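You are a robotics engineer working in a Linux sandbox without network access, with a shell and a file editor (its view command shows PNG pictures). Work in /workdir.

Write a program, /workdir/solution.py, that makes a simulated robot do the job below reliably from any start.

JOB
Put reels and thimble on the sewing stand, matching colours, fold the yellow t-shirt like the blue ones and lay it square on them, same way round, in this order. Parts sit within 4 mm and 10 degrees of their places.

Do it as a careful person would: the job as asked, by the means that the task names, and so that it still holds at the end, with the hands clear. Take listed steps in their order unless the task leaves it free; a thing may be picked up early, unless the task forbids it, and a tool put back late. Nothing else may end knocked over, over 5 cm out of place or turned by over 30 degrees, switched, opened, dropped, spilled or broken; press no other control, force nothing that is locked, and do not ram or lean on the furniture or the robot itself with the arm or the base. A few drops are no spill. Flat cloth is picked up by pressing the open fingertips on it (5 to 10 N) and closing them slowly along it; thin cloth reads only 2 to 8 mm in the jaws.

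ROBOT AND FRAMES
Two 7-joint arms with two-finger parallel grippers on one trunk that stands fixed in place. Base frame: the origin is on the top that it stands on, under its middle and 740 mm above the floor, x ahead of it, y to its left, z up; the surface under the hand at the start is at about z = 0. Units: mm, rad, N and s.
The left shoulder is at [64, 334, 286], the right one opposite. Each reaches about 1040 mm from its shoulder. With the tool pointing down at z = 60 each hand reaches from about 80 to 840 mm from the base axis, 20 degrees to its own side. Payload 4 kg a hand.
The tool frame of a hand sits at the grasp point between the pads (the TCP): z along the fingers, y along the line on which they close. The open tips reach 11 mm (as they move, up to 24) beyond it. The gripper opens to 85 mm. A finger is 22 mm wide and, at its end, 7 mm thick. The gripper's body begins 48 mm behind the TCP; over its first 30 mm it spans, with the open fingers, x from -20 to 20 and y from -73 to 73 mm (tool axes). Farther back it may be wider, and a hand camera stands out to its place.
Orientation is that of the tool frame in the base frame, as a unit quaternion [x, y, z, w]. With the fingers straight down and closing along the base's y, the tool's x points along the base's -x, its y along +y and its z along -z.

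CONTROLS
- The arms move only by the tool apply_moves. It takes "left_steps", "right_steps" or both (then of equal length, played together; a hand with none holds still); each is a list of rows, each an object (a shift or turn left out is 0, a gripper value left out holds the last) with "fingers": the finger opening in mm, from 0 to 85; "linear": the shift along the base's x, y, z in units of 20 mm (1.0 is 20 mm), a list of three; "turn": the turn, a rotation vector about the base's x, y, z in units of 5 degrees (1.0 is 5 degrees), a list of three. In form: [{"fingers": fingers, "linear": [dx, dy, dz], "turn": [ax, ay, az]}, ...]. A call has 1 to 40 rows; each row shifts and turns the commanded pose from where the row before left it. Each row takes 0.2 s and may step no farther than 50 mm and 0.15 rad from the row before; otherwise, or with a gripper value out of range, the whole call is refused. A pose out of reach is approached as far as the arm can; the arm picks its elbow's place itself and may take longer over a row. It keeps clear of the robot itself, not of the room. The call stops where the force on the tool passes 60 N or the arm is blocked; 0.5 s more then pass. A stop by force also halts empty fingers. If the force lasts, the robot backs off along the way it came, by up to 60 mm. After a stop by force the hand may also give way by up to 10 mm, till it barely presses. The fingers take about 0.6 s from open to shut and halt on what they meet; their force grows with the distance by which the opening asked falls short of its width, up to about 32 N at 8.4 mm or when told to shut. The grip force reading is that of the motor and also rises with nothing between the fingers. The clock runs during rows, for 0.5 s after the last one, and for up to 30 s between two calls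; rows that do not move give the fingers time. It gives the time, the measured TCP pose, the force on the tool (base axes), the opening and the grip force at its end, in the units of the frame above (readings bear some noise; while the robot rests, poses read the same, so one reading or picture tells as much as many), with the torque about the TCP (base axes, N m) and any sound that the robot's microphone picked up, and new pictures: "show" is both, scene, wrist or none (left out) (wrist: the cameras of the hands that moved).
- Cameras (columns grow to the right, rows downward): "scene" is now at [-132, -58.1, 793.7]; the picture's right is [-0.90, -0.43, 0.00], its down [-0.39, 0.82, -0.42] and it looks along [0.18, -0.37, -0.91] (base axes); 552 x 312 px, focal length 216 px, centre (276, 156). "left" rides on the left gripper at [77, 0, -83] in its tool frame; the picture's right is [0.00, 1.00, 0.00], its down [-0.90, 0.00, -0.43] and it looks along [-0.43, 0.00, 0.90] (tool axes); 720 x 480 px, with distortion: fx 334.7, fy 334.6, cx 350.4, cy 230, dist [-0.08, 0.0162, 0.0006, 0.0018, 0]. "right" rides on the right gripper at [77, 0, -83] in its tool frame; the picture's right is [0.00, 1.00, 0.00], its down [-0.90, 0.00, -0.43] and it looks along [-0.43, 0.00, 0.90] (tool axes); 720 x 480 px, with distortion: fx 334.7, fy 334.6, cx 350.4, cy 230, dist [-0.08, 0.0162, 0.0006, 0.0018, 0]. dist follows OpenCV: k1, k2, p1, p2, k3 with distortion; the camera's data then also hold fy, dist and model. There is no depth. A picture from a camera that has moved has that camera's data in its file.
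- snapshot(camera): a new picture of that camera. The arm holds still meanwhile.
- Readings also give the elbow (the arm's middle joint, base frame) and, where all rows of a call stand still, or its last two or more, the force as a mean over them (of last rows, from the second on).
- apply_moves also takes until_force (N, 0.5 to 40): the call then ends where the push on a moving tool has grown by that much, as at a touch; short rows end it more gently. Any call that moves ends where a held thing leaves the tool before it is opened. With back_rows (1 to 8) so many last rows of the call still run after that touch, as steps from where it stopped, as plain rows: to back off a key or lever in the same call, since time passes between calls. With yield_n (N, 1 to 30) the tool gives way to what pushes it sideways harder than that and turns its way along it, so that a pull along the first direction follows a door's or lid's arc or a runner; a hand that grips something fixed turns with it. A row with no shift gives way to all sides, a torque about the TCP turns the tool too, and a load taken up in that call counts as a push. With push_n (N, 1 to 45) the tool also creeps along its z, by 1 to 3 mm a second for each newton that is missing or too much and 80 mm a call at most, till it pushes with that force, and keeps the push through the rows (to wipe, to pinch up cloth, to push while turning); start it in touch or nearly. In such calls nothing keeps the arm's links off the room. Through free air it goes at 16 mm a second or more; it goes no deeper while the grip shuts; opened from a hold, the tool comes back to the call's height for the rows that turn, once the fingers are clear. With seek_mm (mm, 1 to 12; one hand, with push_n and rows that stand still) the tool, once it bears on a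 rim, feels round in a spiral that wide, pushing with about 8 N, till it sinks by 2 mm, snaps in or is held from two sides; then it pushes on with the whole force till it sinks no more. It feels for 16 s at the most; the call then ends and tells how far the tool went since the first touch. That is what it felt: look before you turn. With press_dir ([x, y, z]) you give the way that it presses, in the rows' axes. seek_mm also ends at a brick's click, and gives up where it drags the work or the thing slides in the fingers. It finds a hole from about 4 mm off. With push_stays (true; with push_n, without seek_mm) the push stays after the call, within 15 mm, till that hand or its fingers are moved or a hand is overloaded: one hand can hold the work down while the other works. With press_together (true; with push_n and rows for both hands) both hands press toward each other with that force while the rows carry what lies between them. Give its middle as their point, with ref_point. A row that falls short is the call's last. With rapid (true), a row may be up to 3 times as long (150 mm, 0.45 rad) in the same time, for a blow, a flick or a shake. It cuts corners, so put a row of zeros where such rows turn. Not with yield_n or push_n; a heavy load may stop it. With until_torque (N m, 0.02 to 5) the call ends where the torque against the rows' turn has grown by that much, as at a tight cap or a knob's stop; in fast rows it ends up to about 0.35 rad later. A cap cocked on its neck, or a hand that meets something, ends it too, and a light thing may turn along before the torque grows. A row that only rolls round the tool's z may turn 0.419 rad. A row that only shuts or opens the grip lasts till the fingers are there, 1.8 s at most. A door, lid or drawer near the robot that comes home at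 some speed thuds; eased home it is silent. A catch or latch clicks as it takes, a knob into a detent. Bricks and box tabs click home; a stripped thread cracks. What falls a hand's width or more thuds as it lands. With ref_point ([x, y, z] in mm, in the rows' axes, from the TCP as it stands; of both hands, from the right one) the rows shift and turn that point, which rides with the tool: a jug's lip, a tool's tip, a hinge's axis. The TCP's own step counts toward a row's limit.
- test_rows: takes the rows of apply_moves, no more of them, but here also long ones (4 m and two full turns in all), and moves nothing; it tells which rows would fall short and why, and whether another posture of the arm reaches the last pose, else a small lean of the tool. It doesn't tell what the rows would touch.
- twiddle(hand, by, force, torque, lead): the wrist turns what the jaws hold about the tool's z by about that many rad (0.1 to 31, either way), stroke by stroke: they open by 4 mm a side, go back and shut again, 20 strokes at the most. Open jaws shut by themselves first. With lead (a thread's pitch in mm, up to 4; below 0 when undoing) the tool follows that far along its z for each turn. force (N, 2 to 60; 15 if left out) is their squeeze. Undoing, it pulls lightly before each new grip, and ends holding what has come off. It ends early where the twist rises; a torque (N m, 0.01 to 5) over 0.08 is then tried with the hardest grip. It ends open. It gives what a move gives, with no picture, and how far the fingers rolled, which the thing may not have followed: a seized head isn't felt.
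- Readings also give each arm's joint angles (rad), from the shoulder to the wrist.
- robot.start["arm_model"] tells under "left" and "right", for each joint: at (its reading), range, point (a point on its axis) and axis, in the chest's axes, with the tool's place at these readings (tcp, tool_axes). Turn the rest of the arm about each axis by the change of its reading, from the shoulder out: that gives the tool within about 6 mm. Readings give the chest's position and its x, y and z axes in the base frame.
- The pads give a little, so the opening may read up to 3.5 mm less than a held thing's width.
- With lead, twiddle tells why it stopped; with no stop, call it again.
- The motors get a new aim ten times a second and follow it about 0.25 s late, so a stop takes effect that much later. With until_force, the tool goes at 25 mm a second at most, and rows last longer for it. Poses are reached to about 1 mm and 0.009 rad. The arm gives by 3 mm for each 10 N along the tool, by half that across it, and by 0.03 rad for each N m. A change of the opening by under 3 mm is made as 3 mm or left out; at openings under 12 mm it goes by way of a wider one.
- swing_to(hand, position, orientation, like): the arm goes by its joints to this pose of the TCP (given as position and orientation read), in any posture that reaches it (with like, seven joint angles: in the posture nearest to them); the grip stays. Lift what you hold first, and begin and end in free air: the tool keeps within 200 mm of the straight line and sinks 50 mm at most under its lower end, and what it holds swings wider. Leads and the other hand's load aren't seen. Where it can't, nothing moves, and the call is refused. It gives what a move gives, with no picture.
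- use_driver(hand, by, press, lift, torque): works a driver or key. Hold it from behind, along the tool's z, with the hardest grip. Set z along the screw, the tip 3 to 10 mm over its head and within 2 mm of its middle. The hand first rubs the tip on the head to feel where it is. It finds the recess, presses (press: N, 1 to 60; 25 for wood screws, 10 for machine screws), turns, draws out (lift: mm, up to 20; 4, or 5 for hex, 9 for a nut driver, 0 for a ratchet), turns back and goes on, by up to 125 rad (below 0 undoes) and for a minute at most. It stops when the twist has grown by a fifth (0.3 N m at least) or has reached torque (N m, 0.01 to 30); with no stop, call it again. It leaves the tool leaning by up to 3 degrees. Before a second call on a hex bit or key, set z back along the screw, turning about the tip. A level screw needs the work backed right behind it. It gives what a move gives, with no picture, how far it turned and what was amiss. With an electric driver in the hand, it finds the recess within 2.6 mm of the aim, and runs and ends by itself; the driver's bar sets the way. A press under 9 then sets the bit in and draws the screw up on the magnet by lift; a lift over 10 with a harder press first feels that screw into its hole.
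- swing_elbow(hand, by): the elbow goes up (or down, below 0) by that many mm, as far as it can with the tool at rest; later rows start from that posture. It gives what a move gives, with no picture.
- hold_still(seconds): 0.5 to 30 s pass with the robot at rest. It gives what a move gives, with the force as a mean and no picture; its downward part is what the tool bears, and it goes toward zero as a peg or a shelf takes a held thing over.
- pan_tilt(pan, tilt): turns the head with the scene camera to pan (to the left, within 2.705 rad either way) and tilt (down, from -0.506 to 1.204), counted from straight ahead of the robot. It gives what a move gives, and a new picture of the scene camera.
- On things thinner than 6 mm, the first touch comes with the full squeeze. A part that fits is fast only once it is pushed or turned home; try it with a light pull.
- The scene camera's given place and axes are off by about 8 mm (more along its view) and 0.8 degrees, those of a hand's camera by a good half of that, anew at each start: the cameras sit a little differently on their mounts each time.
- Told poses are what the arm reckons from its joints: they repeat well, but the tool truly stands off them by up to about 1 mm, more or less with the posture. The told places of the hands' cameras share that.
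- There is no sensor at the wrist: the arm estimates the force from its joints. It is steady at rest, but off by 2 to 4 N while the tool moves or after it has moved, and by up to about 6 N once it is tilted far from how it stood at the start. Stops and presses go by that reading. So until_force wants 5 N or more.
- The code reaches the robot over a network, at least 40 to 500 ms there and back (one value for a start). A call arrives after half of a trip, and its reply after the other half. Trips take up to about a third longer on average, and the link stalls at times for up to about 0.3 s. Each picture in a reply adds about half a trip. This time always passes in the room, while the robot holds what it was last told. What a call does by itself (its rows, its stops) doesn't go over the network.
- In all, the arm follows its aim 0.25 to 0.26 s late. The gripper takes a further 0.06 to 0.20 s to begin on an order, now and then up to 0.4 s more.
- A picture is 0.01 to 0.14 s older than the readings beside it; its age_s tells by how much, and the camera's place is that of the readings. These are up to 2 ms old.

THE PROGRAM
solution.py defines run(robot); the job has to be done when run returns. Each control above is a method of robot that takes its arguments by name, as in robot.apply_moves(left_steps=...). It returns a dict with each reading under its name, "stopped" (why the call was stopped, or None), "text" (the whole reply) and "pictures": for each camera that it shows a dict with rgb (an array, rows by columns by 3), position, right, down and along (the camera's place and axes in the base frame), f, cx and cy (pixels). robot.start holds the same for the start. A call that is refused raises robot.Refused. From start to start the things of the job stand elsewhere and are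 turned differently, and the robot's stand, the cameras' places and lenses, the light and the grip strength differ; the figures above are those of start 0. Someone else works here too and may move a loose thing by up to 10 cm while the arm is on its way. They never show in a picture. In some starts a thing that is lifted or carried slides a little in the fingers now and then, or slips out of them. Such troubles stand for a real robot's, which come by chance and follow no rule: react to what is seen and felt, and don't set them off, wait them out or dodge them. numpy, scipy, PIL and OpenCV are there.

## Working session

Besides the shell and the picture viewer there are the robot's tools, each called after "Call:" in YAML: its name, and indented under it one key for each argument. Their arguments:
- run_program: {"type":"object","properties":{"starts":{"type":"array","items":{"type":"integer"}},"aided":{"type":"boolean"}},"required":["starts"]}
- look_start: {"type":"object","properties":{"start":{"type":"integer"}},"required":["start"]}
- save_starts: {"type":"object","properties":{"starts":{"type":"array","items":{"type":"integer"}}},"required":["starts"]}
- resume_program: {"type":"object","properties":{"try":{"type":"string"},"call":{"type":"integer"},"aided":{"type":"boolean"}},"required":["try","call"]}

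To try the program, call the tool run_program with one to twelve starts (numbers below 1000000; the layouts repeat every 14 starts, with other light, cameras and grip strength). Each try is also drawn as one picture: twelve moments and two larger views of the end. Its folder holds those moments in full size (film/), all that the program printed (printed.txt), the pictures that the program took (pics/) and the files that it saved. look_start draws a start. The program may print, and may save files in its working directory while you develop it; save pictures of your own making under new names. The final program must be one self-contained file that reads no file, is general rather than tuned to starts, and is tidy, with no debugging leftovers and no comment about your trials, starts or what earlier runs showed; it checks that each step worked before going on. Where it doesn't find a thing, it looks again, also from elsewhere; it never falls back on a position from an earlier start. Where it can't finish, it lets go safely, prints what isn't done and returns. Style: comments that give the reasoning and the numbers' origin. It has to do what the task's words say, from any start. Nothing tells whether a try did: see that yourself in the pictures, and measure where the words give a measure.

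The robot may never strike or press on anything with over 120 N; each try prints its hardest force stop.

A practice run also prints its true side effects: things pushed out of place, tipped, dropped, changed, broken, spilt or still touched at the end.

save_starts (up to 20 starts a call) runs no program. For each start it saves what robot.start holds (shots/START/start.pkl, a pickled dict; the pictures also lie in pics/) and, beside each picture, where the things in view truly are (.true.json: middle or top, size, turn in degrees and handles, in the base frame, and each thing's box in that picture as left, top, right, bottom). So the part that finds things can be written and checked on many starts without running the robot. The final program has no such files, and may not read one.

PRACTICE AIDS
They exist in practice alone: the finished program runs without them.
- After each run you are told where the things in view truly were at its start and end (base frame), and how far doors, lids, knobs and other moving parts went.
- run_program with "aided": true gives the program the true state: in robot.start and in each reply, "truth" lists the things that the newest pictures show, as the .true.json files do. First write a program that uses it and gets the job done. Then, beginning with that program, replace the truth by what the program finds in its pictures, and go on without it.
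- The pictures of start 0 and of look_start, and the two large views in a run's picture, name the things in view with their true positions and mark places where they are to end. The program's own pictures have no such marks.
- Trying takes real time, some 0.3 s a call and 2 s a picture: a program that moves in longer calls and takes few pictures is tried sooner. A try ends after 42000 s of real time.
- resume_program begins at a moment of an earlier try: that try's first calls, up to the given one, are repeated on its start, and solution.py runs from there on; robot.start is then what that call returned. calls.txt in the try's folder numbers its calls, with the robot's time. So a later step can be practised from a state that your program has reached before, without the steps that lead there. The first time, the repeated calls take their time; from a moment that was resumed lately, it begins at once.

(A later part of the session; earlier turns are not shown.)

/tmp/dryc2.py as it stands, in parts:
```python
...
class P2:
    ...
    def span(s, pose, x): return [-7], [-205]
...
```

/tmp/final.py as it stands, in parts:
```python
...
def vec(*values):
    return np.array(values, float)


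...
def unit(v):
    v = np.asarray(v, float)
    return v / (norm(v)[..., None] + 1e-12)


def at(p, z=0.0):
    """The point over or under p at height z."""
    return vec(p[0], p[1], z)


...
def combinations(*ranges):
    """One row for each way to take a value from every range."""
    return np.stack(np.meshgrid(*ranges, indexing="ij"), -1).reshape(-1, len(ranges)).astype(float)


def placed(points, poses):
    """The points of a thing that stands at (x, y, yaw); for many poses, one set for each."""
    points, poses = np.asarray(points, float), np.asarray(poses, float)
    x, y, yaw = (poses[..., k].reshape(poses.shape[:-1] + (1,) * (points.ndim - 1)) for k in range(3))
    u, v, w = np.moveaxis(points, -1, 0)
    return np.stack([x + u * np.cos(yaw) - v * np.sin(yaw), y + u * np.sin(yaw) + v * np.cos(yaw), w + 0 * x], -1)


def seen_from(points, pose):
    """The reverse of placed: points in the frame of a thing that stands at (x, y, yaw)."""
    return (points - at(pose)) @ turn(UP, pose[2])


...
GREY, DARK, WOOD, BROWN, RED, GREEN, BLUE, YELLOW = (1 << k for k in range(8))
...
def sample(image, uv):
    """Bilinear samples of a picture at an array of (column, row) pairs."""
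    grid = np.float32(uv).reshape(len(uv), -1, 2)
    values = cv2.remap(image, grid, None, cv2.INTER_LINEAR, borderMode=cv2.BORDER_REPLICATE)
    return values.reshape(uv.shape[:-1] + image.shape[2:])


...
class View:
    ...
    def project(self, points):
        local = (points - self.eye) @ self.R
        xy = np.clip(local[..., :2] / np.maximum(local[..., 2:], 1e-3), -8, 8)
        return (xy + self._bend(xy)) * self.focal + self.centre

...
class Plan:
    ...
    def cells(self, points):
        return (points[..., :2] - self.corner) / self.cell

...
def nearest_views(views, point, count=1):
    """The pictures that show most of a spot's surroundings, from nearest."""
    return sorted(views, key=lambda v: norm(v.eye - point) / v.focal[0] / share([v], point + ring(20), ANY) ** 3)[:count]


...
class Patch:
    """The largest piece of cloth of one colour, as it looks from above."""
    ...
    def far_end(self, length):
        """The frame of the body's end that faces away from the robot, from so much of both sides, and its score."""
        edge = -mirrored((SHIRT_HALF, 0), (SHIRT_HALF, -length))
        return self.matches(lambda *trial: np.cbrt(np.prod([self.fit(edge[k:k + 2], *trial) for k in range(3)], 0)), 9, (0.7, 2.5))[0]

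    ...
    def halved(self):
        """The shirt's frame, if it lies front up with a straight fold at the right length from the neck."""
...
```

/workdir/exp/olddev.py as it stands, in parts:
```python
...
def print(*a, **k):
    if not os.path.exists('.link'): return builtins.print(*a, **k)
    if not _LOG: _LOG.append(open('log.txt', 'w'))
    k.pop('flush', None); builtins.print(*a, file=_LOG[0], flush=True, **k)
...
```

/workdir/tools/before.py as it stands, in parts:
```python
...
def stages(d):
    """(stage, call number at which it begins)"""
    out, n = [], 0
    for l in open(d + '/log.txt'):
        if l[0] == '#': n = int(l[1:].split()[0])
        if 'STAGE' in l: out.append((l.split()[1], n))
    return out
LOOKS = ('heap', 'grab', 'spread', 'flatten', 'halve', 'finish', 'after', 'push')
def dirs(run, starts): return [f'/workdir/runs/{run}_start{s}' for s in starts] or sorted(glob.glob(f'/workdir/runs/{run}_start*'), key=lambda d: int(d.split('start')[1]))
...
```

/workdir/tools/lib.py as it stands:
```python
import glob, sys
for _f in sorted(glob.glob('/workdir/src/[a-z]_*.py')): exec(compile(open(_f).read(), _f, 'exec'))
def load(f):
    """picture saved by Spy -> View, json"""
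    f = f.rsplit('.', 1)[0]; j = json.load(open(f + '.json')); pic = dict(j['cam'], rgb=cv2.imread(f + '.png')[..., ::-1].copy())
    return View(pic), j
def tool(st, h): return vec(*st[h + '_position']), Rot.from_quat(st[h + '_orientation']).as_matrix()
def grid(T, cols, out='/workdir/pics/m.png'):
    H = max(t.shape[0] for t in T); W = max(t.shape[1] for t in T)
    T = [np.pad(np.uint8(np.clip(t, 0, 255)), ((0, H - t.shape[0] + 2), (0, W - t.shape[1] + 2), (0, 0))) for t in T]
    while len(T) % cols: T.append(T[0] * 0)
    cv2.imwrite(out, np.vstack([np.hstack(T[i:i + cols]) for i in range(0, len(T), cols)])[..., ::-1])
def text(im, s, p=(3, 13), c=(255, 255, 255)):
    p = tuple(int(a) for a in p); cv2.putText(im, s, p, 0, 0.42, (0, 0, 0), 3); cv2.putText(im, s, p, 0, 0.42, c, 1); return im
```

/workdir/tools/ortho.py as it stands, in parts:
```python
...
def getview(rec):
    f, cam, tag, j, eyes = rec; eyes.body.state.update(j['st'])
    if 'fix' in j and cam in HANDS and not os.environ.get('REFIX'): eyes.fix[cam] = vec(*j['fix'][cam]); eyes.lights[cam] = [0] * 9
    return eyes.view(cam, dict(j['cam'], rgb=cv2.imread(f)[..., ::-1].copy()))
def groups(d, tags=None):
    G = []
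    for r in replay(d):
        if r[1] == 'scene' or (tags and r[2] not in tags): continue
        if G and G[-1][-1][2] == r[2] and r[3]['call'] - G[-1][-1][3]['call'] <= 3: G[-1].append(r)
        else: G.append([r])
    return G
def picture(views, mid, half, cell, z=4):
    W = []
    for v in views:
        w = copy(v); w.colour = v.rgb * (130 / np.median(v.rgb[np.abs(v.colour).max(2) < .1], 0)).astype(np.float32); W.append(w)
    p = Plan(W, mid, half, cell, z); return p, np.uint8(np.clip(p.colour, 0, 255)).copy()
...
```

```bash
cd /workdir && cat tools/before.py; cat /tmp/hm.py; cat /tmp/hl.py; sed -n 1,80p tools/ortho.py
```

```text
"""before.py run stage [starts]: the look just before each such stage"""
import sys; A = sys.argv[1:]
exec(open('/workdir/tools/ortho.py').read().split("if __name__")[0]); import re
def tile(g, label, half=(270, 280), cell=2.4):
    t = g[-1][3]['truth'].get('yellow t-shirt'); V = [getview(r) for r in g]
    p = Plan(V, np.mean([v.ground(vec(350, 200)) for v in V[:2]], 0), 450, 6); m = p.patch(p.kinds == YELLOW); mid = (p.points[m].min(0) + p.points[m].max(0)) / 2 if m.any() else p.points.mean((0, 1))
    p, im = picture(V, mid, vec(*half), cell, 4); im = im[::-1].copy()
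    if t:
        for k, c in zip('0123N', t['own_corners'] + [t['neck']]):
            u = p.cells(vec(*c)); text(im, k, (u[0] - 4, len(im) - u[1] + 4), (255, 120, 255))
    return text(im, label)
def stages(d):
    """(stage, call number at which it begins)"""
    out, n = [], 0
    for l in open(d + '/log.txt'):
        if l[0] == '#': n = int(l[1:].split()[0])
        if 'STAGE' in l: out.append((l.split()[1], n))
    return out
LOOKS = ('heap', 'grab', 'spread', 'flatten', 'halve', 'finish', 'after', 'push')
def dirs(run, starts): return [f'/workdir/runs/{run}_start{s}' for s in starts] or sorted(glob.glob(f'/workdir/runs/{run}_start*'), key=lambda d: int(d.split('start')[1]))
if __name__ == '__main__':
    T = []
    for d in dirs(A[0], A[2:]):
        G = groups(d, LOOKS)
        for name, n in stages(d):
            if name == A[1]:
                g = [g for g in G if g[0][3]['call'] <= n][-1]; T.append(tile(g, f"{d.split('start')[1]} {g[0][2]} #{g[0][3]['call']}"))
    grid(T, int(os.environ.get('COLS', 7)))
import sys; A = sys.argv[1:]
exec(open('/workdir/tools/before.py').read().split("if __name__ ==")[0])
for run in A:
  for d in dirs(run, []):
    S = stages(d) + [('', 1e9)]; J = [(f, json.load(open(f))) for f in sorted(glob.glob(d + '/v*.json'))]; L = open(d + '/log.txt').read().split('\n')
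    for (name, n), (_, m) in zip(S, S[1:]):
        if name != 'finish': continue
        pre = [j for f, j in J if j['call'] <= n][-1]['truth']['yellow t-shirt']
        hang = [j for f, j in J if n < j['call'] <= m and 'hang' in f]
        pl = [l for l in L if l[:1] == '#' and n < int(l[1:].split()[0]) <= m and ' pinch ' in l and ' l:' in l and ' r:' in l]
        if not hang or not pl: continue
        l = pl[-1]; P = [vec(*eval(x)) for x in re.findall(r'[lr]:(\[[^\]]*\])', l)]; w = re.findall(r' w([\d.]+)', l); N = vec(*pre['neck'])
        if norm(P[0] - N) > norm(P[1] - N): P = P[::-1]; w = w[::-1]
        u = unit(at(P[0] - P[1])); v = np.cross(UP, u); v *= -np.sign(v @ (N - P[0])); M = np.array([u, v, UP])
        C = sorted([M @ (vec(*p) - at(P[0])) for p in pre['own_corners'][:2]], key=lambda c: -c[1]); e = np.interp(0, [C[1][1], C[0][1]], [C[1][0], C[0][0]])
        t = hang[0]['truth']['yellow t-shirt']; z = max(p[2] for p in t['own_corners'][:2]) - hang[0]['st']['left_position'][2]
        print(d[-11:], n, 'caught' if z > -150 else 'MISSED', w, np.int_([P[0][2], P[1][2]]), 'hem at', round(e), np.int_(C).tolist(), 'neck', np.int_(M @ (N - at(P[0]))), [x for x in re.findall(r'F(\[[^\]]*\])', l)])
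import sys; B = sys.argv[1:]
exec(open('/workdir/tools/before.py').read().split("if __name__ ==")[0])
log=lambda *a:0
rows=[]
for d in dirs(B[0], []):
    S = stages(d); G = groups(d, LOOKS)
    for (prev,_),(name, n), (nxt, m) in zip(S, S[1:], S[2:]):
        if name != 'halve': continue
        g = [g for g in G if g[0][3]['call'] <= n][-1]; V=[getview(r) for r in g]; V=V[-3:] if len(V)%2 else V[-2:]
        t=g[-1][3]['truth']['yellow t-shirt']
        p=Patch(V,at(np.mean(t['own_corners'],0)),YELLOW,brink=g[-1][3]['brink']); w=p.waist()
        if not w: print('none',d,n); continue
        pose,c=w; L=p.span(pose,c[:,0])[0]-c[:,1]
        rows.append((L.min(),f"{d[-3:]} {n} {prev[:2]} {'ok ' if nxt=='finish' else 'BAD'} {np.int_(L)}"))
print('; '.join(r[1] for r in sorted(rows)))
"""ortho.py run tags [starts] : rows = tries, columns = stages, top-down views"""
exec(open('/workdir/tools/lib.py').read())
class Rb:
    def __init__(s, st): s.start = dict(st, arm_model=ARM_MODEL); s.start['chest position'] = [0, 0, 285.7]
def replay(d):
    """all pictures of a try as corrected views"""
    out = []; eyes = None
    for f in sorted(glob.glob(d + '/v*.png')):
        j = json.load(open(f[:-4] + '.json')); _, cam, tag = os.path.basename(f)[:-4].split('_', 2)
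        if eyes is None:
            eyes = Eyes.__new__(Eyes); eyes.body = Body(Rb(j['st'])); eyes.lights = {h: [] for h in HANDS}; eyes.leaflet = np.zeros((0, 3)); eyes.fix = {h: np.zeros(6) for h in HANDS}
        out.append((f, cam, tag, j, eyes))
    return out
def getview(rec):
    f, cam, tag, j, eyes = rec; eyes.body.state.update(j['st'])
    if 'fix' in j and cam in HANDS and not os.environ.get('REFIX'): eyes.fix[cam] = vec(*j['fix'][cam]); eyes.lights[cam] = [0] * 9
    return eyes.view(cam, dict(j['cam'], rgb=cv2.imread(f)[..., ::-1].copy()))
def groups(d, tags=None):
    G = []
    for r in replay(d):
        if r[1] == 'scene' or (tags and r[2] not in tags): continue
        if G and G[-1][-1][2] == r[2] and r[3]['call'] - G[-1][-1][3]['call'] <= 3: G[-1].append(r)
        else: G.append([r])
    return G
def picture(views, mid, half, cell, z=4):
    W = []
    for v in views:
        w = copy(v); w.colour = v.rgb * (130 / np.median(v.rgb[np.abs(v.colour).max(2) < .1], 0)).astype(np.float32); W.append(w)
    p = Plan(W, mid, half, cell, z); return p, np.uint8(np.clip(p.colour, 0, 255)).copy()
def zoom(v, c, parts=(), half=60, k=2, label=''):
    uv = np.int32(np.clip(v.project(c), half, vec(720, 480) - half)); im = np.uint8(np.clip((v.rgb / np.percentile(v.rgb, 90)) ** .8 * 170, 0, 255))[uv[1] - half:uv[1] + half, uv[0] - half:uv[0] + half]
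    im = cv2.resize(im, None, fx=k, fy=k, interpolation=cv2.INTER_CUBIC)
    for p in parts:
        for q in ((v.project(part_edges(v, p.name, p.centre[None], p.axis[None])).reshape(-1, 2) - uv + half + .5) * k).astype(int):
            if (q >= 0).all() and (q < len(im)).all(): im[q[1], q[0]] = (0, 255, 255)
    return text(im, label)
if __name__ == '__main__':
    run, tags = sys.argv[1], sys.argv[2].split(','); cell = float(os.environ.get('CELL', 2.2)); rows = []
    ds = [f'/workdir/runs/{run}_start{s}' for s in sys.argv[3:]] or sorted(glob.glob(f'/workdir/runs/{run}_start*'), key=lambda d: int(d.split('start')[1]))
    for d in ds:
        row = []
        for g in groups(d, tags):
            t = g[-1][3]['truth'].get('yellow t-shirt'); V = [getview(r) for r in g]
            p = Plan(V, np.mean([v.ground(vec(350, 200)) for v in V], 0), 450, 6); m = p.patch(p.kinds == YELLOW); mid = (p.points[m].min(0) + p.points[m].max(0)) / 2 if m.any() else p.points.mean((0, 1))
            p, im = picture(V, mid, vec(*eval(os.environ.get('HALF', '250,270'))), cell, 50 if g[0][2] == 'end' else 4)
            im = im[::-1].copy()
            if t and not os.environ.get('PLAIN'):
                for k, c in zip('0123N', t['own_corners'] + [t['neck']]):
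                    u = p.cells(vec(*c)); text(im, k, (u[0] - 4, len(im) - u[1] + 4), (255, 120, 255))
            row.append(text(im, f"{d.split('start')[1]} {g[0][2]} #{g[0][3]['call']}"))
        rows.append(row)
    if os.environ.get('COLS'): grid(sum(rows, []), int(os.environ['COLS']))
    else:
        n = max(map(len, rows)); grid(sum([r + [r[0] * 0] * (n - len(r)) for r in rows if r], []), n)
```

```bash
cd /workdir && cat src/c_camera.py src/a_base.py
```

```text
# ---------------------------------------------------------------- cameras

# What a pixel shows, as bits so that a test can allow several; 0 is a hidden pixel.
GREY, DARK, WOOD, BROWN, RED, GREEN, BLUE, YELLOW = (1 << k for k in range(8))
ANY = 255


def kinds(colour):
    """Sorts colours by limits that lie midway between those of the things of the job."""
    red, green, light = np.moveaxis(colour, -1, 0)
    woody = (red > 0.09) & (red + green > 0.24)
    yellow = (green - 1.5 * red > 0.24) & (red > -0.05) & (green > 0.3)  # cloth and brass: less red than wood
    return np.uint8(np.select(
        [green < -0.22, red - green > 0.3, yellow, (red < -0.12) & (green > 0.02),
         woody & (light > -0.25), woody, light < -0.6],
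        [BLUE, RED, YELLOW, GREEN, WOOD, BROWN, DARK], GREY))


def sample(image, uv):
    """Bilinear samples of a picture at an array of (column, row) pairs."""
    grid = np.float32(uv).reshape(len(uv), -1, 2)
    values = cv2.remap(image, grid, None, cv2.INTER_LINEAR, borderMode=cv2.BORDER_REPLICATE)
    return values.reshape(uv.shape[:-1] + image.shape[2:])


def outline(corners, spacing, closed=True):
    """Evenly spread points along a polygon, and the direction of the edge at each."""
    corners = np.asarray(corners, float)
    points, directions = [], []
    for a, b in zip(corners, np.roll(corners, -1, 0) if closed else corners[1:]):
        count = max(int(round(norm(b - a) / spacing)), 1)
        points += [a + (b - a) * (k + 0.5) / count for k in range(count)]
        directions += [unit(b - a)] * count
    return np.array(points), np.array(directions)


class View:
    """A picture with its camera's pose and lens."""

    def __init__(self, picture):
        self.rgb = np.float32(picture["rgb"])
        self.eye = vec(*picture["position"])
        self.R = Rot.from_matrix(np.array([picture[k] for k in ("right", "down", "along")]).T).as_matrix()
        self.focal = vec(picture["f"], picture.get("fy", picture["f"]))
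        self.centre = vec(picture["cx"], picture["cy"])
        self.dist = vec(*picture.get("dist", [0] * 5))
        # Colours are kept as log(R/G), log(G/B) and log brightness, each taken
        # against the picture's grey parts: that removes colour cast and exposure.
        logs = np.log(cv2.GaussianBlur(self.rgb, (0, 0), 0.8) + 4)
        self.colour = np.dstack([logs[..., 0] - logs[..., 1], logs[..., 1] - logs[..., 2], logs.max(2)])
        some = self.colour[::4, ::4].reshape(-1, 3)
        grey = some[(np.abs(some[:, :2]).max(1) < 0.25) & (some[:, 2] > np.percentile(some[:, 2], 30))]
        self.colour -= np.median(grey, 0) if len(grey) > 200 else np.float32([0, 0, 4.9])
        self.kinds = np.pad(kinds(self.colour)[3:-3, 3:-3], 3)

    def corrected(self, fix):
        """The same picture from a camera that is shifted by fix[:3] and turned by fix[3:] in its own axes."""
        view = copy(self)
        view.eye = self.eye + self.R @ fix[:3]
        view.R = self.R @ Rot.from_rotvec(fix[3:]).as_matrix()
        return view

    def _bend(self, xy):
        k1, k2, p1, p2, k3 = self.dist
        x, y = xy[..., 0], xy[..., 1]
        r = np.minimum(x * x + y * y, 4)  # the polynomial only holds inside the picture
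        radial = r * (k1 + r * (k2 + r * k3))
        return np.stack([x * radial + 2 * p1 * x * y + p2 * (r + 2 * x * x),
                         y * radial + 2 * p2 * x * y + p1 * (r + 2 * y * y)], -1)

    def project(self, points):
        local = (points - self.eye) @ self.R
        xy = np.clip(local[..., :2] / np.maximum(local[..., 2:], 1e-3), -8, 8)
        return (xy + self._bend(xy)) * self.focal + self.centre

    def rays(self, uv):
        xy = bent = (np.asarray(uv, float) - self.centre) / self.focal
        for _ in range(6):
            xy = bent - self._bend(xy)
        return unit(np.concatenate([xy, np.ones_like(xy[..., :1])], -1) @ self.R.T)

    def ground(self, uv, z=0.0):
        """The points at height z that these pixels show."""
        rays = self.rays(uv)
        return self.eye + rays * (z - self.eye[2]) / np.minimum(rays[..., 2:], -0.05)

    def shows(self, uv):
        """The kind of each pixel."""
        height, width = self.kinds.shape
        return self.kinds[np.clip(np.int32(uv[..., 1] + 0.5), 0, height - 1),
                          np.clip(np.int32(uv[..., 0] + 0.5), 0, width - 1)]

    def cover(self, corners):
        """Hides what lies behind a convex thing."""
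        ahead = corners[(corners - self.eye) @ self.R[:, 2] > 5]
        if len(ahead) > 2:
            cv2.fillConvexPoly(self.kinds, cv2.convexHull(np.int32(self.project(ahead))), 0)

    def hide(self, centres, radii):
        """Hides what lies behind a chain of balls."""
        depth = (centres - self.eye) @ self.R[:, 2]
        ring = np.array([toward(a) for a in np.arange(0, 6.2, 0.5)])
        for k in range(len(centres) - 1):
            if depth[k:k + 2].min() > 40:
                rims = [c + r * ring @ tool_axes(c - self.eye, self.R[:, 0]).T
                        for c, r in zip(centres[k:k + 2], radii[k:k + 2])]
                self.cover(np.vstack(rims))


# A hand camera is off by about 4.5 mm and 0.45 degrees (data sheet).
MOUNT_ERROR = vec(4.5, 4.5, 6, 0.008, 0.008, 0.008)
# Edges of one wide-open finger in the tool frame, each running so that the lighter
# side is on the same hand.  The finger is 22 mm wide and 7 mm thick, stands
# 42.5 mm off the axis and ends 11 mm beyond the TCP; its corners are rounded by
# about 0.7 mm.  The first three edges frame its light flank beside 2 mm of rubber;
# the others are the rubber's outline.
PAD_EDGES = (((10.3, 49.8, -0.6), (10.3, 49.8, -24.6)), ((10.3, 49, -25.6), (10.3, 45, -25.6)),
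             ((10.3, 44.55, -24.6), (10.3, 44.55, 7.4)),
             ((6.3, 42.5, 10.4), (-6.7, 42.5, 10.4)), ((-11, 42.7, 4.4), (-11, 42.7, -24.6)))


def mount_fix(view, light, tcp, R):
    """How a hand camera truly sits, from where the dark pads are in `light`, its mean log picture."""
    share = np.linspace(0, 1, 10)[:, None]
    edges = np.array([vec(*a) + share * (vec(*b) - a) for a, b in PAD_EDGES])
    pads = [tcp + (edges * (1, side, 1)) @ R.T for side in (1, -1)]

    def refine(fix):
        for span, step in ((42, 1.0), (4, 0.25), (1.5, 0.125)):
            shifts = np.mgrid[-span:span + step:step, -span:span + step:step].reshape(2, -1).T[:, None]
            found, total = [], 0
            for side, pad in zip((1, -1), pads):
                uv = view.corrected(fix).project(pad)
                outward = (side * unit(np.gradient(uv, axis=1))[..., ::-1] * (-1, 1)).reshape(-1, 2)
                spots = uv.reshape(-1, 2) + shifts
                contrast = sample(light, spots + 1.2 * outward) - sample(light, spots - 1.2 * outward)
                scores = (contrast / np.sqrt(np.abs(contrast) + 0.05)).sum(1)
                found.append(spots[scores.argmax()].mean(0))
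                total += scores.max()

            def misfit(x):
                shown = [view.corrected(x * MOUNT_ERROR).project(pad).mean((0, 1)) for pad in pads]
                return np.append((np.array(shown) - found) / 0.4, x)

            fix = least_squares(misfit, fix / MOUNT_ERROR).x * MOUNT_ERROR
        return -total, fix

    # A shift along the view changes the pads' size, which sliding the edges about cannot undo.
    return cheapest(refine(vec(0, 0, along, 0, 0, 0)) for along in (-10, 0, 10))[1]


class Eyes:
    """Takes pictures, corrects the hand cameras' poses and masks the robot itself."""

    def __init__(self, body):
        self.body = body
        self.lights = {h: [] for h in HANDS}
        self.fix = {h: np.zeros(6) for h in HANDS}
        self.leaflet = np.zeros((0, 3))
        for hand in HANDS:
            self.view(hand, body.state["pictures"][hand])

    def look(self, camera):
        return self.view(camera, self.body.call("snapshot", camera=camera)["pictures"][camera])

    def view(self, camera, picture):
        body, view = self.body, View(picture)
        if camera in HANDS:
            tcp, R, half = body.position(camera), body.axes(camera), body.opening(camera) / 2
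            if half > 42 and len(self.lights[camera]) < 6:
                # In the mean of several pictures the background blurs and the pads stay sharp.
                self.lights[camera].append(view.colour[..., 2])
                self.fix[camera] = mount_fix(view, np.mean(self.lights[camera], 0), tcp, R)
            view = view.corrected(self.fix[camera])
            for side in (1, -1):
                finger = np.array([(0, half + 4, finger_reach(2 * half) - 6), (0, half + 7, -22),
                                   (0, half + 10, -40), (0, 50, -70), (0, 0, -75)])
                view.hide(tcp + (finger * (1, side, 1)) @ R.T, (13, 15, 20, 30, 36))
            view.kinds[430:] = 0
        for hand, arm in body.arm.items():
            balls = body.balls(hand)
            chain = [0, 3, 6] if hand == camera else [0, 3, 6, 8, 12, 15, 13, 14, 16, 17]
            view.hide(np.vstack([at(arm.shoulder, 30), arm.shoulder, balls[chain]]),
                      np.append((50, 55), arm.radius[chain] + 12))
        view.hide(np.array([(25, 0, 40), (10, 0, 110), *map(on_mast, (200, 450, 650))]), (62, 62, 28, 28, 28))
        view.cover(self.leaflet)
        return view


class Plan:
    """A view from straight above, put together from pictures, of what lies at one height."""

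    BEND = 20.0     # radius with which the shirt hangs over an edge

    def __init__(self, views, middle, half, cell=2.0, z=4.0, brink=np.inf):
        self.cell, self.z = cell, z
        self.corner = middle[:2] - half
        counts = np.int_(2 * np.broadcast_to(half, 2) / cell)
        self.points = self.world(np.mgrid[:counts[0], :counts[1]].T)
        self.colour = np.zeros(self.points.shape, np.float32)
        best = np.zeros(self.points.shape[:2])
        # What hangs down beyond x = brink is drawn as if it lay flat.
        over = np.maximum(self.points[..., :1] - brink, 0)
        angle = np.minimum(over / self.BEND, np.pi / 2)
        normals = np.sin(angle) * X + np.cos(angle) * UP
        surface = self.points + self.BEND * (normals - UP) - over * X - (over - self.BEND * angle) * UP
        for view in views:
            uv, sight = view.project(surface), view.eye - surface
            sharpness = view.focal[0] * np.maximum((sight * normals).sum(-1), 0) ** 2 / norm(sight) ** 3
            sharpness *= view.shows(uv) > 0
            self.colour[sharpness > best] = sample(view.colour, uv)[sharpness > best]
            best = np.maximum(best, sharpness)
        self.kinds = kinds(self.colour) * (best > 0)

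    def world(self, cells):
        xy = self.corner + self.cell * np.asarray(cells, float)
        return np.concatenate([xy, np.full_like(xy[..., :1], self.z)], -1)

    def cells(self, points):
        return (points[..., :2] - self.corner) / self.cell

    def patch(self, mask):
        """The largest connected part of a mask, without holes."""
        labels, count = ndimage.label(ndimage.binary_opening(mask))
        if not count:
            return labels > 0
        return ndimage.binary_fill_holes(labels == np.bincount(labels[labels > 0]).argmax())

    def contour(self, mask):
        found = cv2.findContours(np.uint8(mask), cv2.RETR_EXTERNAL, cv2.CHAIN_APPROX_NONE)[0]
        return self.world(max(found, key=len)[:, 0])
from collections import namedtuple
from contextlib import suppress
from copy import copy

import cv2
import numpy as np
from scipy import ndimage
from scipy.optimize import least_squares, linear_sum_assignment
from scipy.spatial import cKDTree
from scipy.spatial.transform import Rotation as Rot

HANDS = ("left", "right")
OTHER = {"left": "right", "right": "left"}
SIDE = {"left": 1, "right": -1}
X, Y, UP = np.eye(3)


class Trouble(Exception):
    """A step did not work out; the caller looks again and starts it anew."""


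# ---------------------------------------------------------------- geometry

def vec(*values):
    return np.array(values, float)


def norm(v):
    return np.linalg.norm(v, axis=-1)


def unit(v):
    v = np.asarray(v, float)
    return v / (norm(v)[..., None] + 1e-12)


def at(p, z=0.0):
    """The point over or under p at height z."""
    return vec(p[0], p[1], z)


def wrap(angle):
    return (angle + np.pi) % (2 * np.pi) - np.pi


def bearing(v):
    return np.arctan2(v[1], v[0])


def toward(angle):
    return vec(np.cos(angle), np.sin(angle), 0)


def pointing(yaw, pitch):
    return np.stack([np.cos(yaw) * np.cos(pitch), np.sin(yaw) * np.cos(pitch), np.sin(pitch)], -1)


def turn(axis, angle):
    return Rot.from_rotvec(unit(axis) * angle).as_matrix()


def turn_between(first, second):
    """Rotation vector, in base axes, that takes one orientation to another."""
    return Rot.from_matrix(second @ first.T).as_rotvec()


def tool_axes(fingers, camera):
    """Orientation with the fingers along one direction and the camera to the side of another."""
    z = unit(fingers)
    x = unit(camera - z * (z @ camera))
    return np.stack([x, np.cross(z, x), z], 1)


def ring(radius, z=0.0, count=12):
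    angles = np.arange(count) * 2 * np.pi / count
    return np.stack([radius * np.cos(angles), radius * np.sin(angles), np.full(count, z, float)], 1)


def combinations(*ranges):
    """One row for each way to take a value from every range."""
    return np.stack(np.meshgrid(*ranges, indexing="ij"), -1).reshape(-1, len(ranges)).astype(float)


def placed(points, poses):
    """The points of a thing that stands at (x, y, yaw); for many poses, one set for each."""
    points, poses = np.asarray(points, float), np.asarray(poses, float)
    x, y, yaw = (poses[..., k].reshape(poses.shape[:-1] + (1,) * (points.ndim - 1)) for k in range(3))
    u, v, w = np.moveaxis(points, -1, 0)
    return np.stack([x + u * np.cos(yaw) - v * np.sin(yaw), y + u * np.sin(yaw) + v * np.cos(yaw), w + 0 * x], -1)


def seen_from(points, pose):
    """The reverse of placed: points in the frame of a thing that stands at (x, y, yaw)."""
    return (points - at(pose)) @ turn(UP, pose[2])


def cheapest(options):
    return min(options, key=lambda option: option[0])


def climb(score, start, spans, rounds=4):
    """The best of ever finer grids about `start`, and its score."""
    steps = combinations(*[(0, -0.5, 0.5, -1, 1) if span else (0,) for span in spans]) * spans
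    for k in range(rounds):
        trials = start + steps * 0.45 ** k
        values = score(trials)
        start = trials[values.argmax()]
    return start, values.max()
```

```bash
cd /workdir && cat > tools/halved.py <<'EOF'
"""halved.py ok|bad runs...: the looks after each halve, in the fold's frame"""
import sys; B = sys.argv[1:]
exec(open('/workdir/tools/before.py').read().split("if __name__ ==")[0])
T = []; last = []
log = lambda *a: last.append(a)
for run in B[1:]:
  for d in dirs(run, []):
    S = stages(d); G = groups(d, LOOKS)
    for (name, n), (nxt, m) in zip(S, S[1:]):
        if name != 'halve' or (B[0] != 'all' and (nxt == 'finish') != (B[0] == 'ok')): continue
        g = [g for g in G if g[0][3]['call'] <= m][-1]
        if g[0][2] != 'halve': continue
        V = [getview(r) for r in g]; V = V[-3:] if len(V) % 2 else V[-2:]
        if nxt == 'finish': V = [getview(r) for r in g[:-1]] if len(g) > 2 else V
        t = g[0][3]['truth']['yellow t-shirt']
        p = Patch(V, at(np.mean(t['own_corners'], 0)), YELLOW, brink=g[0][3].get('brink', 1e9))
        last.clear(); r = p.halved()
        xs, (pose, value) = np.arange(-120, 121, 10), p.far_end(30)
        slope, offset = np.polyfit(xs, p.span(pose, xs)[1], 1)
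        pose = vec(*placed((0, offset, 0), pose)[:2], pose[2] + slope)
        k = 1.5
        P = placed(combinations(np.arange(280, -40, -k), np.arange(-235, 235, k), [4])[:, [1, 0, 2]].reshape(int(np.ceil(320 / k)), -1, 3), pose)
        q, im = picture(V, p.middle, 400, 1.5); im = np.uint8(sample(np.float32(im), q.cells(P)))
        for c in seen_from(p.rim, pose):
            u, v = int((c[0] + 235) / k), int((280 - c[1]) / k)
            if 0 <= v < len(im) and 0 <= u < im.shape[1]: im[v, u] = (255, 0, 0)
        for nm, c in zip('0123N', t['own_corners'] + [t['neck']]):
            c = seen_from(vec(*c), pose); text(im, nm, ((c[0] + 235) / k - 4, (280 - c[1]) / k + 4), (255, 120, 255))
        if r is not None:
            c = seen_from(at(r), pose); cv2.circle(im, (int((c[0] + 235) / k), int((280 - c[1]) / k)), 3, (0, 255, 0), -1)
        s = ' '.join(str(x) for x in last[-1][1:])
        print(d[-12:], n, nxt[:3], r is not None, s, 'neck', np.int_(seen_from(vec(*t['neck']), pose)[:2]))
        T.append(text(im, f"{d.split('start')[1]} #{m} {s}"))
grid(T, 5)
EOF
python3 tools/halved.py bad 026 027
```

```text
/026_start45 198 fla False 0.83 211.0 3.0 0.004 -16.5 neck [  3 215]
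/026_start57 302 fla False 0.68 209.0 3.0 0.005 -12.0 neck [  9 209]
/026_start67 173 fla True 0.67 208.0 4.0 0.027 15.0 neck [  7 211]
/026_start67 262 spr False 0.66 201.0 6.0 0.005 -19.5 neck [ 12 113]
026_start188 121 spr False 0.34 202.0 21.0 neck [46 12]
/027_start80 167 spr False 0.72 202.0 9.0 0.004 -24.0 neck [20 16]
/027_start81 146 fla False 0.63 215.0 5.0 0.023 6.0 neck [ -9 215]
/027_start81 175 fla False 0.52 217.0 5.0 0.021 12.0 neck [ -4 215]
/027_start81 205 fla False 0.49 217.0 7.0 0.023 1.5 neck [ -9 216]
/027_start81 233 gra False 0.65 219.0 7.0 0.023 3.0 neck [-10 215]
/027_start82 155 fla False 0.68 202.0 12.0 neck [  3 201]
/027_start82 272 spr False 0.76 200.0 16.0 neck [ 43 105]
/027_start95 165 spr False 0.4 223.0 9.0 neck [ 28 195]
/027_start95 261 gra False 0.43 212.0 5.0 0.024 21.0 neck [  3 215]
/027_start95 305 fla False 0.67 208.0 5.0 0.006 -9.0 neck [  0 209]
027_start202 371 spr False 0.68 220.0 3.0 0.015 -16.5 neck [-20 189]
```

View /workdir/pics/m.png

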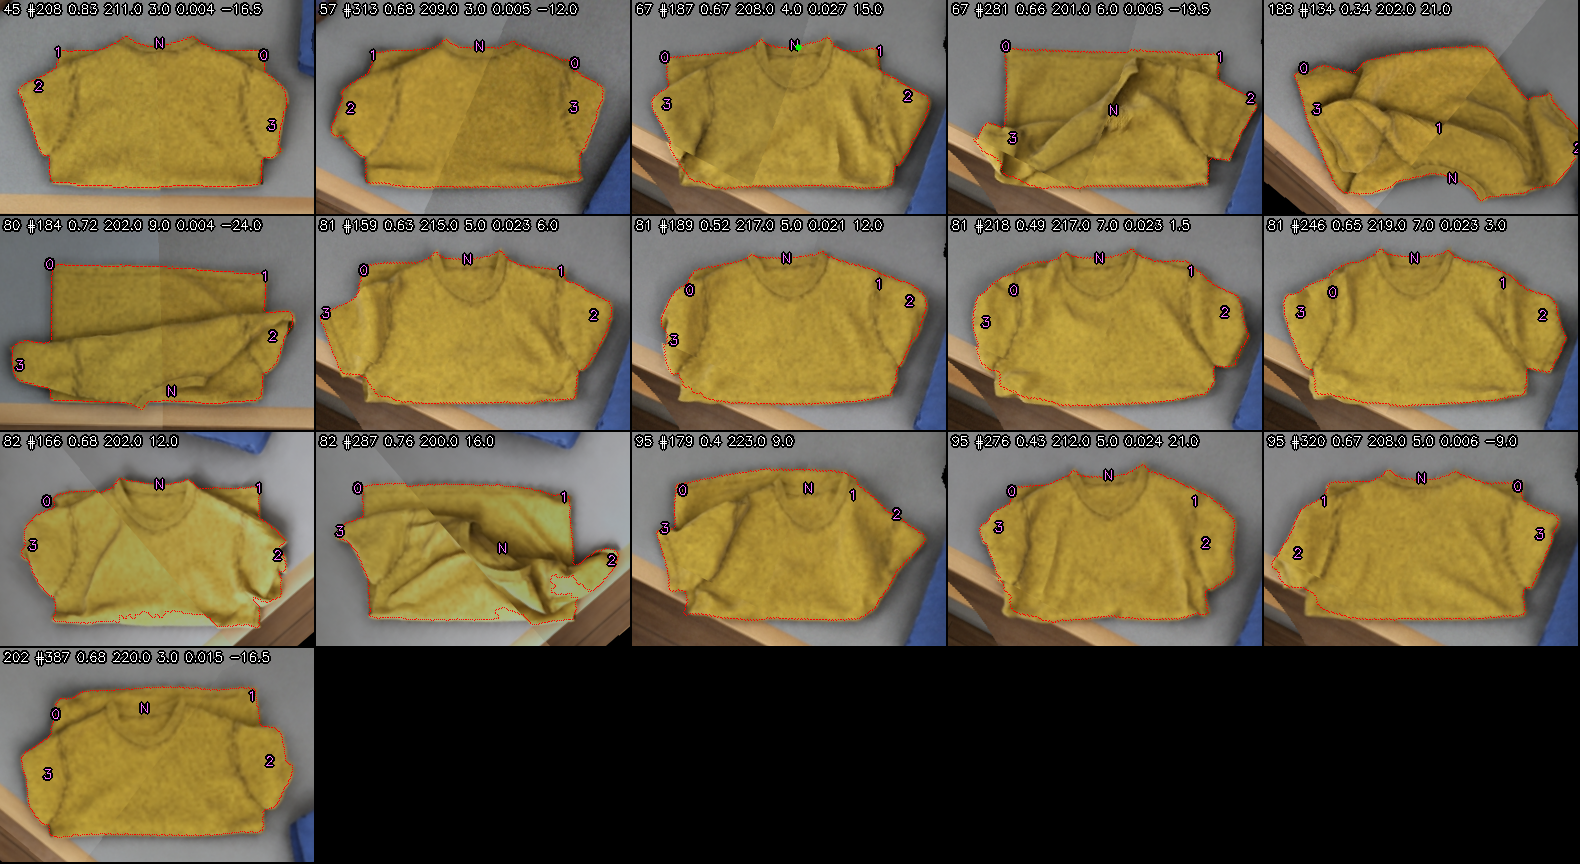

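```bash
cd /workdir && cat > /tmp/nk.py <<'EOF'
import sys; B = sys.argv[1:]
exec(open('/workdir/tools/before.py').read().split("if __name__ ==")[0])
log = lambda *a: 0
import pickle
D=[]
for run in B:
  for d in dirs(run, []):
    S = stages(d); G = groups(d, LOOKS)
    for (name, n), (nxt, m) in zip(S, S[1:]):
        if name != 'halve': continue
        g = [g for g in G if g[0][3]['call'] <= m][-1]
        if g[0][2] != 'halve': continue
        V = [getview(r) for r in g]; V = V[-3:] if len(V) % 2 else V[-2:]
        if nxt == 'finish': V = [getview(r) for r in g[:-1]] if len(g) > 2 else V
        t = g[0][3]['truth']['yellow t-shirt']
        p = Patch(V, at(np.mean(t['own_corners'], 0)), YELLOW, brink=g[0][3].get('brink', 1e9))
        xs, (pose, value) = np.arange(-120, 121, 10), p.far_end(30)
        slope, offset = np.polyfit(xs, p.span(pose, xs)[1], 1)
        pose = vec(*placed((0, offset, 0), pose)[:2], pose[2] + slope)
        tops, fold = p.span(pose, xs); length = tops[np.abs(xs) < 25].min()
        L=[]
        for peep in (0,8):
            q=vec(*placed((0, length - peep, 0), pose)[:2], pose[2])
            points = placed(np.dstack([*np.meshgrid(np.arange(-100, 101), np.arange(20, -91, -1)), np.full((111, 201), 4)]), q)
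            view, = nearest_views(V, points.mean((0, 1)))
            L.append(cv2.GaussianBlur(sample(view.colour, view.project(points))[..., 2], (0, 0), 1.0))
        C=seen_from(np.array(t['own_corners']+[t['neck']]), pose)
        D.append(dict(d=d[-12:],n=n,nxt=nxt,value=value,length=length,fold=np.abs(fold).max(),L=L,C=C))
pickle.dump(D,open('/tmp/nk.pkl','wb'))
EOF
python3 /tmp/nk.py 025 026 027; cat > /tmp/nk2.py <<'EOF'
exec(open('/workdir/tools/lib.py').read())
import pickle
D=pickle.load(open('/tmp/nk.pkl','rb'))
def nl(light, halves, powers, sags=np.arange(42,68,1.5), play=24):
    sag, skew, half, power = combinations(sags, np.arange(-12, 13, 3), halves, powers).T[..., None]
    t = np.linspace(-0.88, 0.88, 45)
    curves = np.stack([100 + t * half + skew * (1 - t * t), 20 + sag * (1 - np.abs(t) ** power)], -1)
    across = unit(np.gradient(curves, axis=1))[..., ::-1] * (-4, 4)
    def darkness(lines):
        valley = np.minimum(sample(light, lines + across), sample(light, lines - across)) - sample(light, lines)
        v=np.clip(valley, -0.06, 0.06).mean(1); k=v.argmax(); return round(float(v[k]),3), float(sag[k,0]), float(skew[k,0]), float(half[k,0]), float(power[k,0])
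    return max((darkness(curves + (x, 0)), float(x)) for x in np.arange(-play, play + 1, 1.5))
for r in D:
    C=r['C']; front=C[2][0]>C[3][0]
    a=max(nl(l,(57,61,65),(2.2,2.7,3.3)) for l in r['L']); b=max(nl(l,(45,49,53,57,61,65),(1.5,1.8,2.2,2.7,3.3),np.arange(42,76,1.5)) for l in r['L'])
    print(r['d'][-3:],r['n'],r['nxt'][:3],'F' if front else 'B',f"{r['value']:.2f}",int(r['length']),int(r['fold']),'neck',np.int_(C[4][:2]),'|',a[0][0],a[1],'|',*b[0],'x',b[1])
EOF
python3 /tmp/nk2.py
```

```text
t28 144 fin F 0.77 208 4 neck [  3 213] | 0.045 9.0 | 0.045 57.0 -6.0 65.0 2.2 x 9.0
t28 221 fin F 0.67 212 4 neck [ -4 215] | 0.042 1.5 | 0.042 55.5 -3.0 65.0 2.2 x 1.5
t28 283 fin F 0.69 214 7 neck [  3 213] | 0.042 12.0 | 0.042 49.5 0.0 61.0 2.2 x 12.0
t31 122 spr F 0.32 207 4 neck [ 31 154] | 0.019 24.0 | 0.022 64.5 -3.0 53.0 3.3 x 24.0
t31 150 spr F 0.25 201 3 neck [-7 79] | 0.001 0.0 | 0.004 48.0 0.0 45.0 2.7 x -16.5
t31 191 fin F 0.76 210 4 neck [  6 213] | 0.041 9.0 | 0.041 61.5 -3.0 65.0 2.2 x 9.0
t31 320 spr F 0.71 212 5 neck [68 81] | -0.002 -24.0 | -0.002 54.0 -12.0 65.0 3.3 x -24.0
t33 170 spr F 0.69 204 6 neck [-24 110] | 0.008 -3.0 | 0.015 45.0 -6.0 45.0 3.3 x 18.0
t33 282 fla F 0.72 212 13 neck [ 9 -2] | -0.004 -24.0 | 0.001 75.0 -9.0 45.0 3.3 x -1.5
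t33 312 fla F 0.25 239 17 neck [-61   0] | -0.002 -24.0 | -0.0 58.5 -9.0 45.0 3.3 x -15.0
t33 343 spr B 0.38 262 10 neck [-48   5] | -0.0 -15.0 | 0.004 64.5 -3.0 45.0 1.5 x 3.0
t35 182 spr F 0.71 204 3 neck [46 80] | 0.005 -24.0 | 0.012 75.0 -12.0 45.0 3.3 x 24.0
t43 99 fin F 0.74 215 4 neck [  2 214] | 0.041 3.0 | 0.041 64.5 0.0 65.0 2.2 x 3.0
t43 173 fin F 0.76 210 2 neck [  5 208] | 0.042 6.0 | 0.042 60.0 0.0 65.0 2.2 x 6.0
t43 259 fin F 0.88 209 2 neck [  0 208] | 0.045 1.5 | 0.045 52.5 -6.0 61.0 2.2 x 1.5
t43 354 fin F 0.78 213 3 neck [  0 211] | 0.048 0.0 | 0.048 55.5 -3.0 65.0 2.2 x 0.0
t46 137 fin F 0.71 208 7 neck [ -4 215] | 0.037 -4.5 | 0.037 46.5 3.0 57.0 2.2 x -4.5
t46 250 fla F 0.45 239 13 neck [81  7] | 0.003 -18.0 | 0.003 66.0 9.0 57.0 2.2 x -18.0
t46 272 spr F 0.34 185 19 neck [-62 105] | 0.001 -10.5 | 0.003 60.0 9.0 49.0 1.5 x 6.0
t46 321 gra B 0.43 272 10 neck [80  6] | -0.002 -16.5 | 0.003 43.5 0.0 45.0 1.8 x 18.0
t51 136 spr F 0.46 211 11 neck [87 -2] | -0.002 22.5 | 0.003 63.0 6.0 45.0 1.5 x 19.5
t51 165 spr F 0.39 233 4 neck [-88  44] | -0.0 16.5 | 0.003 70.5 6.0 57.0 1.8 x -22.5
t51 268 fin F 0.85 203 2 neck [  7 204] | 0.04 4.5 | 0.04 58.5 0.0 65.0 2.2 x 4.5
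t51 339 fin F 0.84 207 5 neck [  0 208] | 0.039 -3.0 | 0.039 55.5 3.0 65.0 2.2 x -3.0
t52 150 fin F 0.62 218 5 neck [ 10 224] | 0.047 6.0 | 0.047 55.5 -3.0 61.0 2.2 x 6.0
t52 273 fin F 0.82 219 4 neck [ 13 224] | 0.046 13.5 | 0.046 52.5 -6.0 61.0 2.2 x 13.5
t52 355 fin F 0.79 210 3 neck [ 11 215] | 0.051 15.0 | 0.051 52.5 -3.0 61.0 2.2 x 15.0
t53 133 spr F 0.56 204 4 neck [-56 126] | -0.003 -22.5 | -0.0 64.5 -12.0 45.0 3.3 x 19.5
t53 224 spr F 0.25 217 4 neck [-45  78] | 0.004 -10.5 | 0.004 69.0 12.0 57.0 2.7 x -10.5
t53 275 spr F 0.54 205 11 neck [45 57] | 0.003 -22.5 | 0.004 46.5 -9.0 53.0 2.7 x -22.5
t53 339 fin F 0.83 210 1 neck [ 13 209] | 0.04 18.0 | 0.044 51.0 -3.0 61.0 1.8 x 16.5
t64 161 fin F 0.69 206 4 neck [ 12 214] | 0.045 13.5 | 0.045 54.0 0.0 61.0 2.2 x 13.5
t64 258 spr F 0.60 189 16 neck [58  5] | 0.004 21.0 | 0.008 54.0 12.0 45.0 3.3 x 0.0
t64 326 spr F 0.65 196 3 neck [ 53 101] | 0.005 1.5 | 0.009 54.0 3.0 45.0 2.7 x 24.0
t68 118 fin F 0.72 217 4 neck [  4 213] | 0.046 7.5 | 0.046 57.0 -3.0 65.0 2.2 x 7.5
t68 224 fla F 0.64 218 5 neck [ 23 208] | 0.032 24.0 | 0.032 63.0 0.0 65.0 2.2 x 24.0
t68 248 fin F 0.65 216 4 neck [ 11 212] | 0.045 13.5 | 0.045 55.5 -3.0 61.0 2.2 x 13.5
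t69 156 fin F 0.80 216 6 neck [ -3 203] | 0.041 -1.5 | 0.041 63.0 3.0 65.0 2.2 x -1.5
t69 303 fla B 0.81 208 3 neck [ 10 205] | 0.001 -7.5 | 0.004 73.5 6.0 49.0 3.3 x -21.0
t69 331 fin F 0.83 210 2 neck [  5 203] | 0.046 6.0 | 0.046 58.5 0.0 65.0 2.2 x 6.0
t42 316 fin F 0.72 209 2 neck [  0 211] | 0.04 -1.5 | 0.04 46.5 0.0 57.0 2.2 x -1.5
t45 128 fin F 0.80 210 4 neck [  8 210] | 0.041 13.5 | 0.041 58.5 0.0 65.0 1.8 x 12.0
t45 198 fla B 0.83 211 3 neck [  3 215] | 0.004 -3.0 | 0.006 66.0 -6.0 49.0 3.3 x -18.0
t45 244 fin F 0.81 210 3 neck [ 15 212] | 0.042 21.0 | 0.042 55.5 3.0 65.0 1.8 x 21.0
t45 346 fin F 0.83 208 1 neck [  2 205] | 0.043 9.0 | 0.043 60.0 -6.0 65.0 2.2 x 9.0
t47 148 fin F 0.89 210 3 neck [  8 216] | 0.045 9.0 | 0.045 51.0 3.0 61.0 2.2 x 9.0
t49 162 fin F 0.68 221 6 neck [  8 205] | 0.034 9.0 | 0.034 66.0 -3.0 65.0 2.7 x 9.0
t49 257 fin F 0.82 207 5 neck [  8 202] | 0.044 4.5 | 0.044 60.0 0.0 65.0 2.2 x 4.5
t57 149 fin F 0.63 215 5 neck [ 16 216] | 0.046 13.5 | 0.046 64.5 6.0 65.0 2.2 x 13.5
t57 302 fla B 0.68 209 3 neck [  9 209] | 0.005 -12.0 | 0.005 57.0 12.0 65.0 3.3 x -12.0
t58 105 fin F 0.62 209 2 neck [  0 213] | 0.041 4.5 | 0.041 51.0 0.0 61.0 2.2 x 4.5
t58 200 fin F 0.77 215 5 neck [ -4 212] | 0.043 -3.0 | 0.043 55.5 0.0 65.0 2.2 x -3.0
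t60 139 fin F 0.84 212 2 neck [ 13 216] | 0.039 18.0 | 0.039 52.5 -6.0 61.0 2.2 x 18.0
t60 239 fin F 0.83 216 2 neck [  9 215] | 0.039 15.0 | 0.039 64.5 -9.0 65.0 2.2 x 15.0
t65 134 fin F 0.83 209 3 neck [ -4 210] | 0.041 -9.0 | 0.041 60.0 6.0 65.0 2.2 x -9.0
t65 237 fin F 0.79 210 4 neck [  3 208] | 0.036 4.5 | 0.036 66.0 -9.0 65.0 2.2 x 4.5
t65 323 fin F 0.64 214 4 neck [-17 198] | 0.036 -13.5 | 0.036 64.5 -3.0 65.0 2.2 x -13.5
t66 233 fin F 0.75 217 3 neck [  1 218] | 0.04 6.0 | 0.041 70.5 -12.0 65.0 2.2 x 6.0
t66 333 fin F 0.85 221 3 neck [ -5 222] | 0.043 3.0 | 0.043 63.0 0.0 65.0 2.2 x 3.0
t67 173 fla F 0.67 208 4 neck [  7 211] | 0.027 15.0 | 0.027 52.5 0.0 61.0 2.2 x 15.0
t67 262 spr F 0.66 201 6 neck [ 12 113] | 0.005 -21.0 | 0.006 46.5 9.0 45.0 2.2 x -10.5
t78 162 fin F 0.79 214 5 neck [  2 219] | 0.047 7.5 | 0.047 52.5 6.0 61.0 2.2 x 7.5
188 121 spr F 0.34 202 21 neck [46 12] | 0.003 22.5 | 0.003 51.0 -6.0 53.0 3.3 x -24.0
t61 122 fin F 0.85 216 3 neck [ -1 214] | 0.037 0.0 | 0.042 61.5 -6.0 65.0 1.8 x -3.0
t61 275 fin F 0.76 211 2 neck [ -4 209] | 0.041 -7.5 | 0.042 54.0 -3.0 65.0 1.8 x -7.5
t75 224 fin F 0.80 206 3 neck [ -2 214] | 0.036 -1.5 | 0.044 52.5 -3.0 61.0 1.8 x -3.0
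t77 114 fin F 0.81 208 2 neck [  7 205] | 0.037 1.5 | 0.037 58.5 0.0 65.0 2.2 x 1.5
t77 241 fin F 0.84 211 2 neck [  5 211] | 0.022 7.5 | 0.022 55.5 3.0 61.0 2.7 x 7.5
t77 345 fin F 0.77 209 4 neck [ 13 201] | 0.034 24.0 | 0.034 61.5 -9.0 65.0 2.2 x 24.0
t80 167 spr F 0.72 202 9 neck [20 16] | 0.004 -24.0 | 0.007 73.5 12.0 53.0 3.3 x 9.0
t80 239 fin F 0.79 219 6 neck [  0 225] | 0.052 6.0 | 0.052 51.0 0.0 61.0 2.2 x 6.0
t80 341 fin F 0.81 205 1 neck [  8 198] | 0.047 15.0 | 0.049 49.5 0.0 61.0 1.8 x 15.0
t81 146 fla F 0.63 215 5 neck [ -9 215] | 0.023 7.5 | 0.023 57.0 3.0 61.0 2.2 x 7.5
t81 175 fla F 0.52 217 5 neck [ -4 215] | 0.021 10.5 | 0.021 52.5 0.0 57.0 2.2 x 10.5
t81 205 fla F 0.49 217 7 neck [ -9 216] | 0.023 1.5 | 0.023 48.0 0.0 57.0 2.2 x 1.5
t81 233 gra F 0.65 219 7 neck [-10 215] | 0.023 3.0 | 0.023 52.5 -6.0 57.0 2.2 x 3.0
t81 311 fin F 0.77 222 3 neck [  0 221] | 0.043 1.5 | 0.043 55.5 -3.0 65.0 2.2 x 1.5
t82 155 fla F 0.68 202 12 neck [  3 201] | 0.039 -1.5 | 0.039 63.0 0.0 65.0 2.2 x -1.5
t82 178 fin F 0.79 208 7 neck [ -2 210] | 0.04 -7.5 | 0.04 61.5 3.0 65.0 2.2 x -7.5
t82 272 spr F 0.76 200 16 neck [ 43 105] | 0.013 -3.0 | 0.017 48.0 -6.0 45.0 3.3 x -1.5
t82 334 fin F 0.73 212 9 neck [  8 214] | 0.035 4.5 | 0.04 46.5 0.0 45.0 3.3 x 0.0
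t83 137 fin F 0.94 217 3 neck [-13 196] | 0.036 -9.0 | 0.036 66.0 0.0 65.0 2.7 x -9.0
t83 206 fin F 0.85 208 2 neck [ -2 205] | 0.041 -6.0 | 0.043 46.5 0.0 61.0 1.8 x -3.0
t83 277 fin F 0.81 210 3 neck [  6 205] | 0.045 13.5 | 0.045 51.0 -3.0 61.0 2.2 x 13.5
t92 143 fin F 0.72 219 6 neck [  7 220] | 0.042 9.0 | 0.043 70.5 -3.0 65.0 2.2 x 9.0
t92 242 fin F 0.81 218 2 neck [  5 221] | 0.05 4.5 | 0.05 52.5 -6.0 61.0 2.2 x 4.5
t92 369 fin F 0.81 218 3 neck [  9 214] | 0.04 10.5 | 0.04 66.0 3.0 65.0 2.2 x 10.5
t94 301 fin F 0.72 209 2 neck [  1 211] | 0.044 -4.5 | 0.044 57.0 3.0 65.0 2.2 x -4.5
t95 165 spr F 0.40 223 9 neck [ 28 195] | -0.0 24.0 | 0.02 70.5 -6.0 49.0 1.5 x 18.0
t95 261 gra F 0.43 212 5 neck [  3 215] | 0.024 21.0 | 0.024 52.5 -6.0 61.0 2.2 x 21.0
t95 305 fla B 0.67 208 5 neck [  0 209] | 0.006 -9.0 | 0.006 60.0 0.0 57.0 3.3 x -9.0
202 115 fin F 0.71 217 2 neck [  8 199] | 0.034 13.5 | 0.034 67.5 -9.0 65.0 2.7 x 13.5
202 321 fin F 0.84 211 2 neck [  2 202] | 0.038 9.0 | 0.038 64.5 0.0 65.0 2.2 x 9.0
202 371 spr F 0.68 220 3 neck [-20 189] | 0.015 -16.5 | 0.026 60.0 -3.0 45.0 3.3 x -16.5
```

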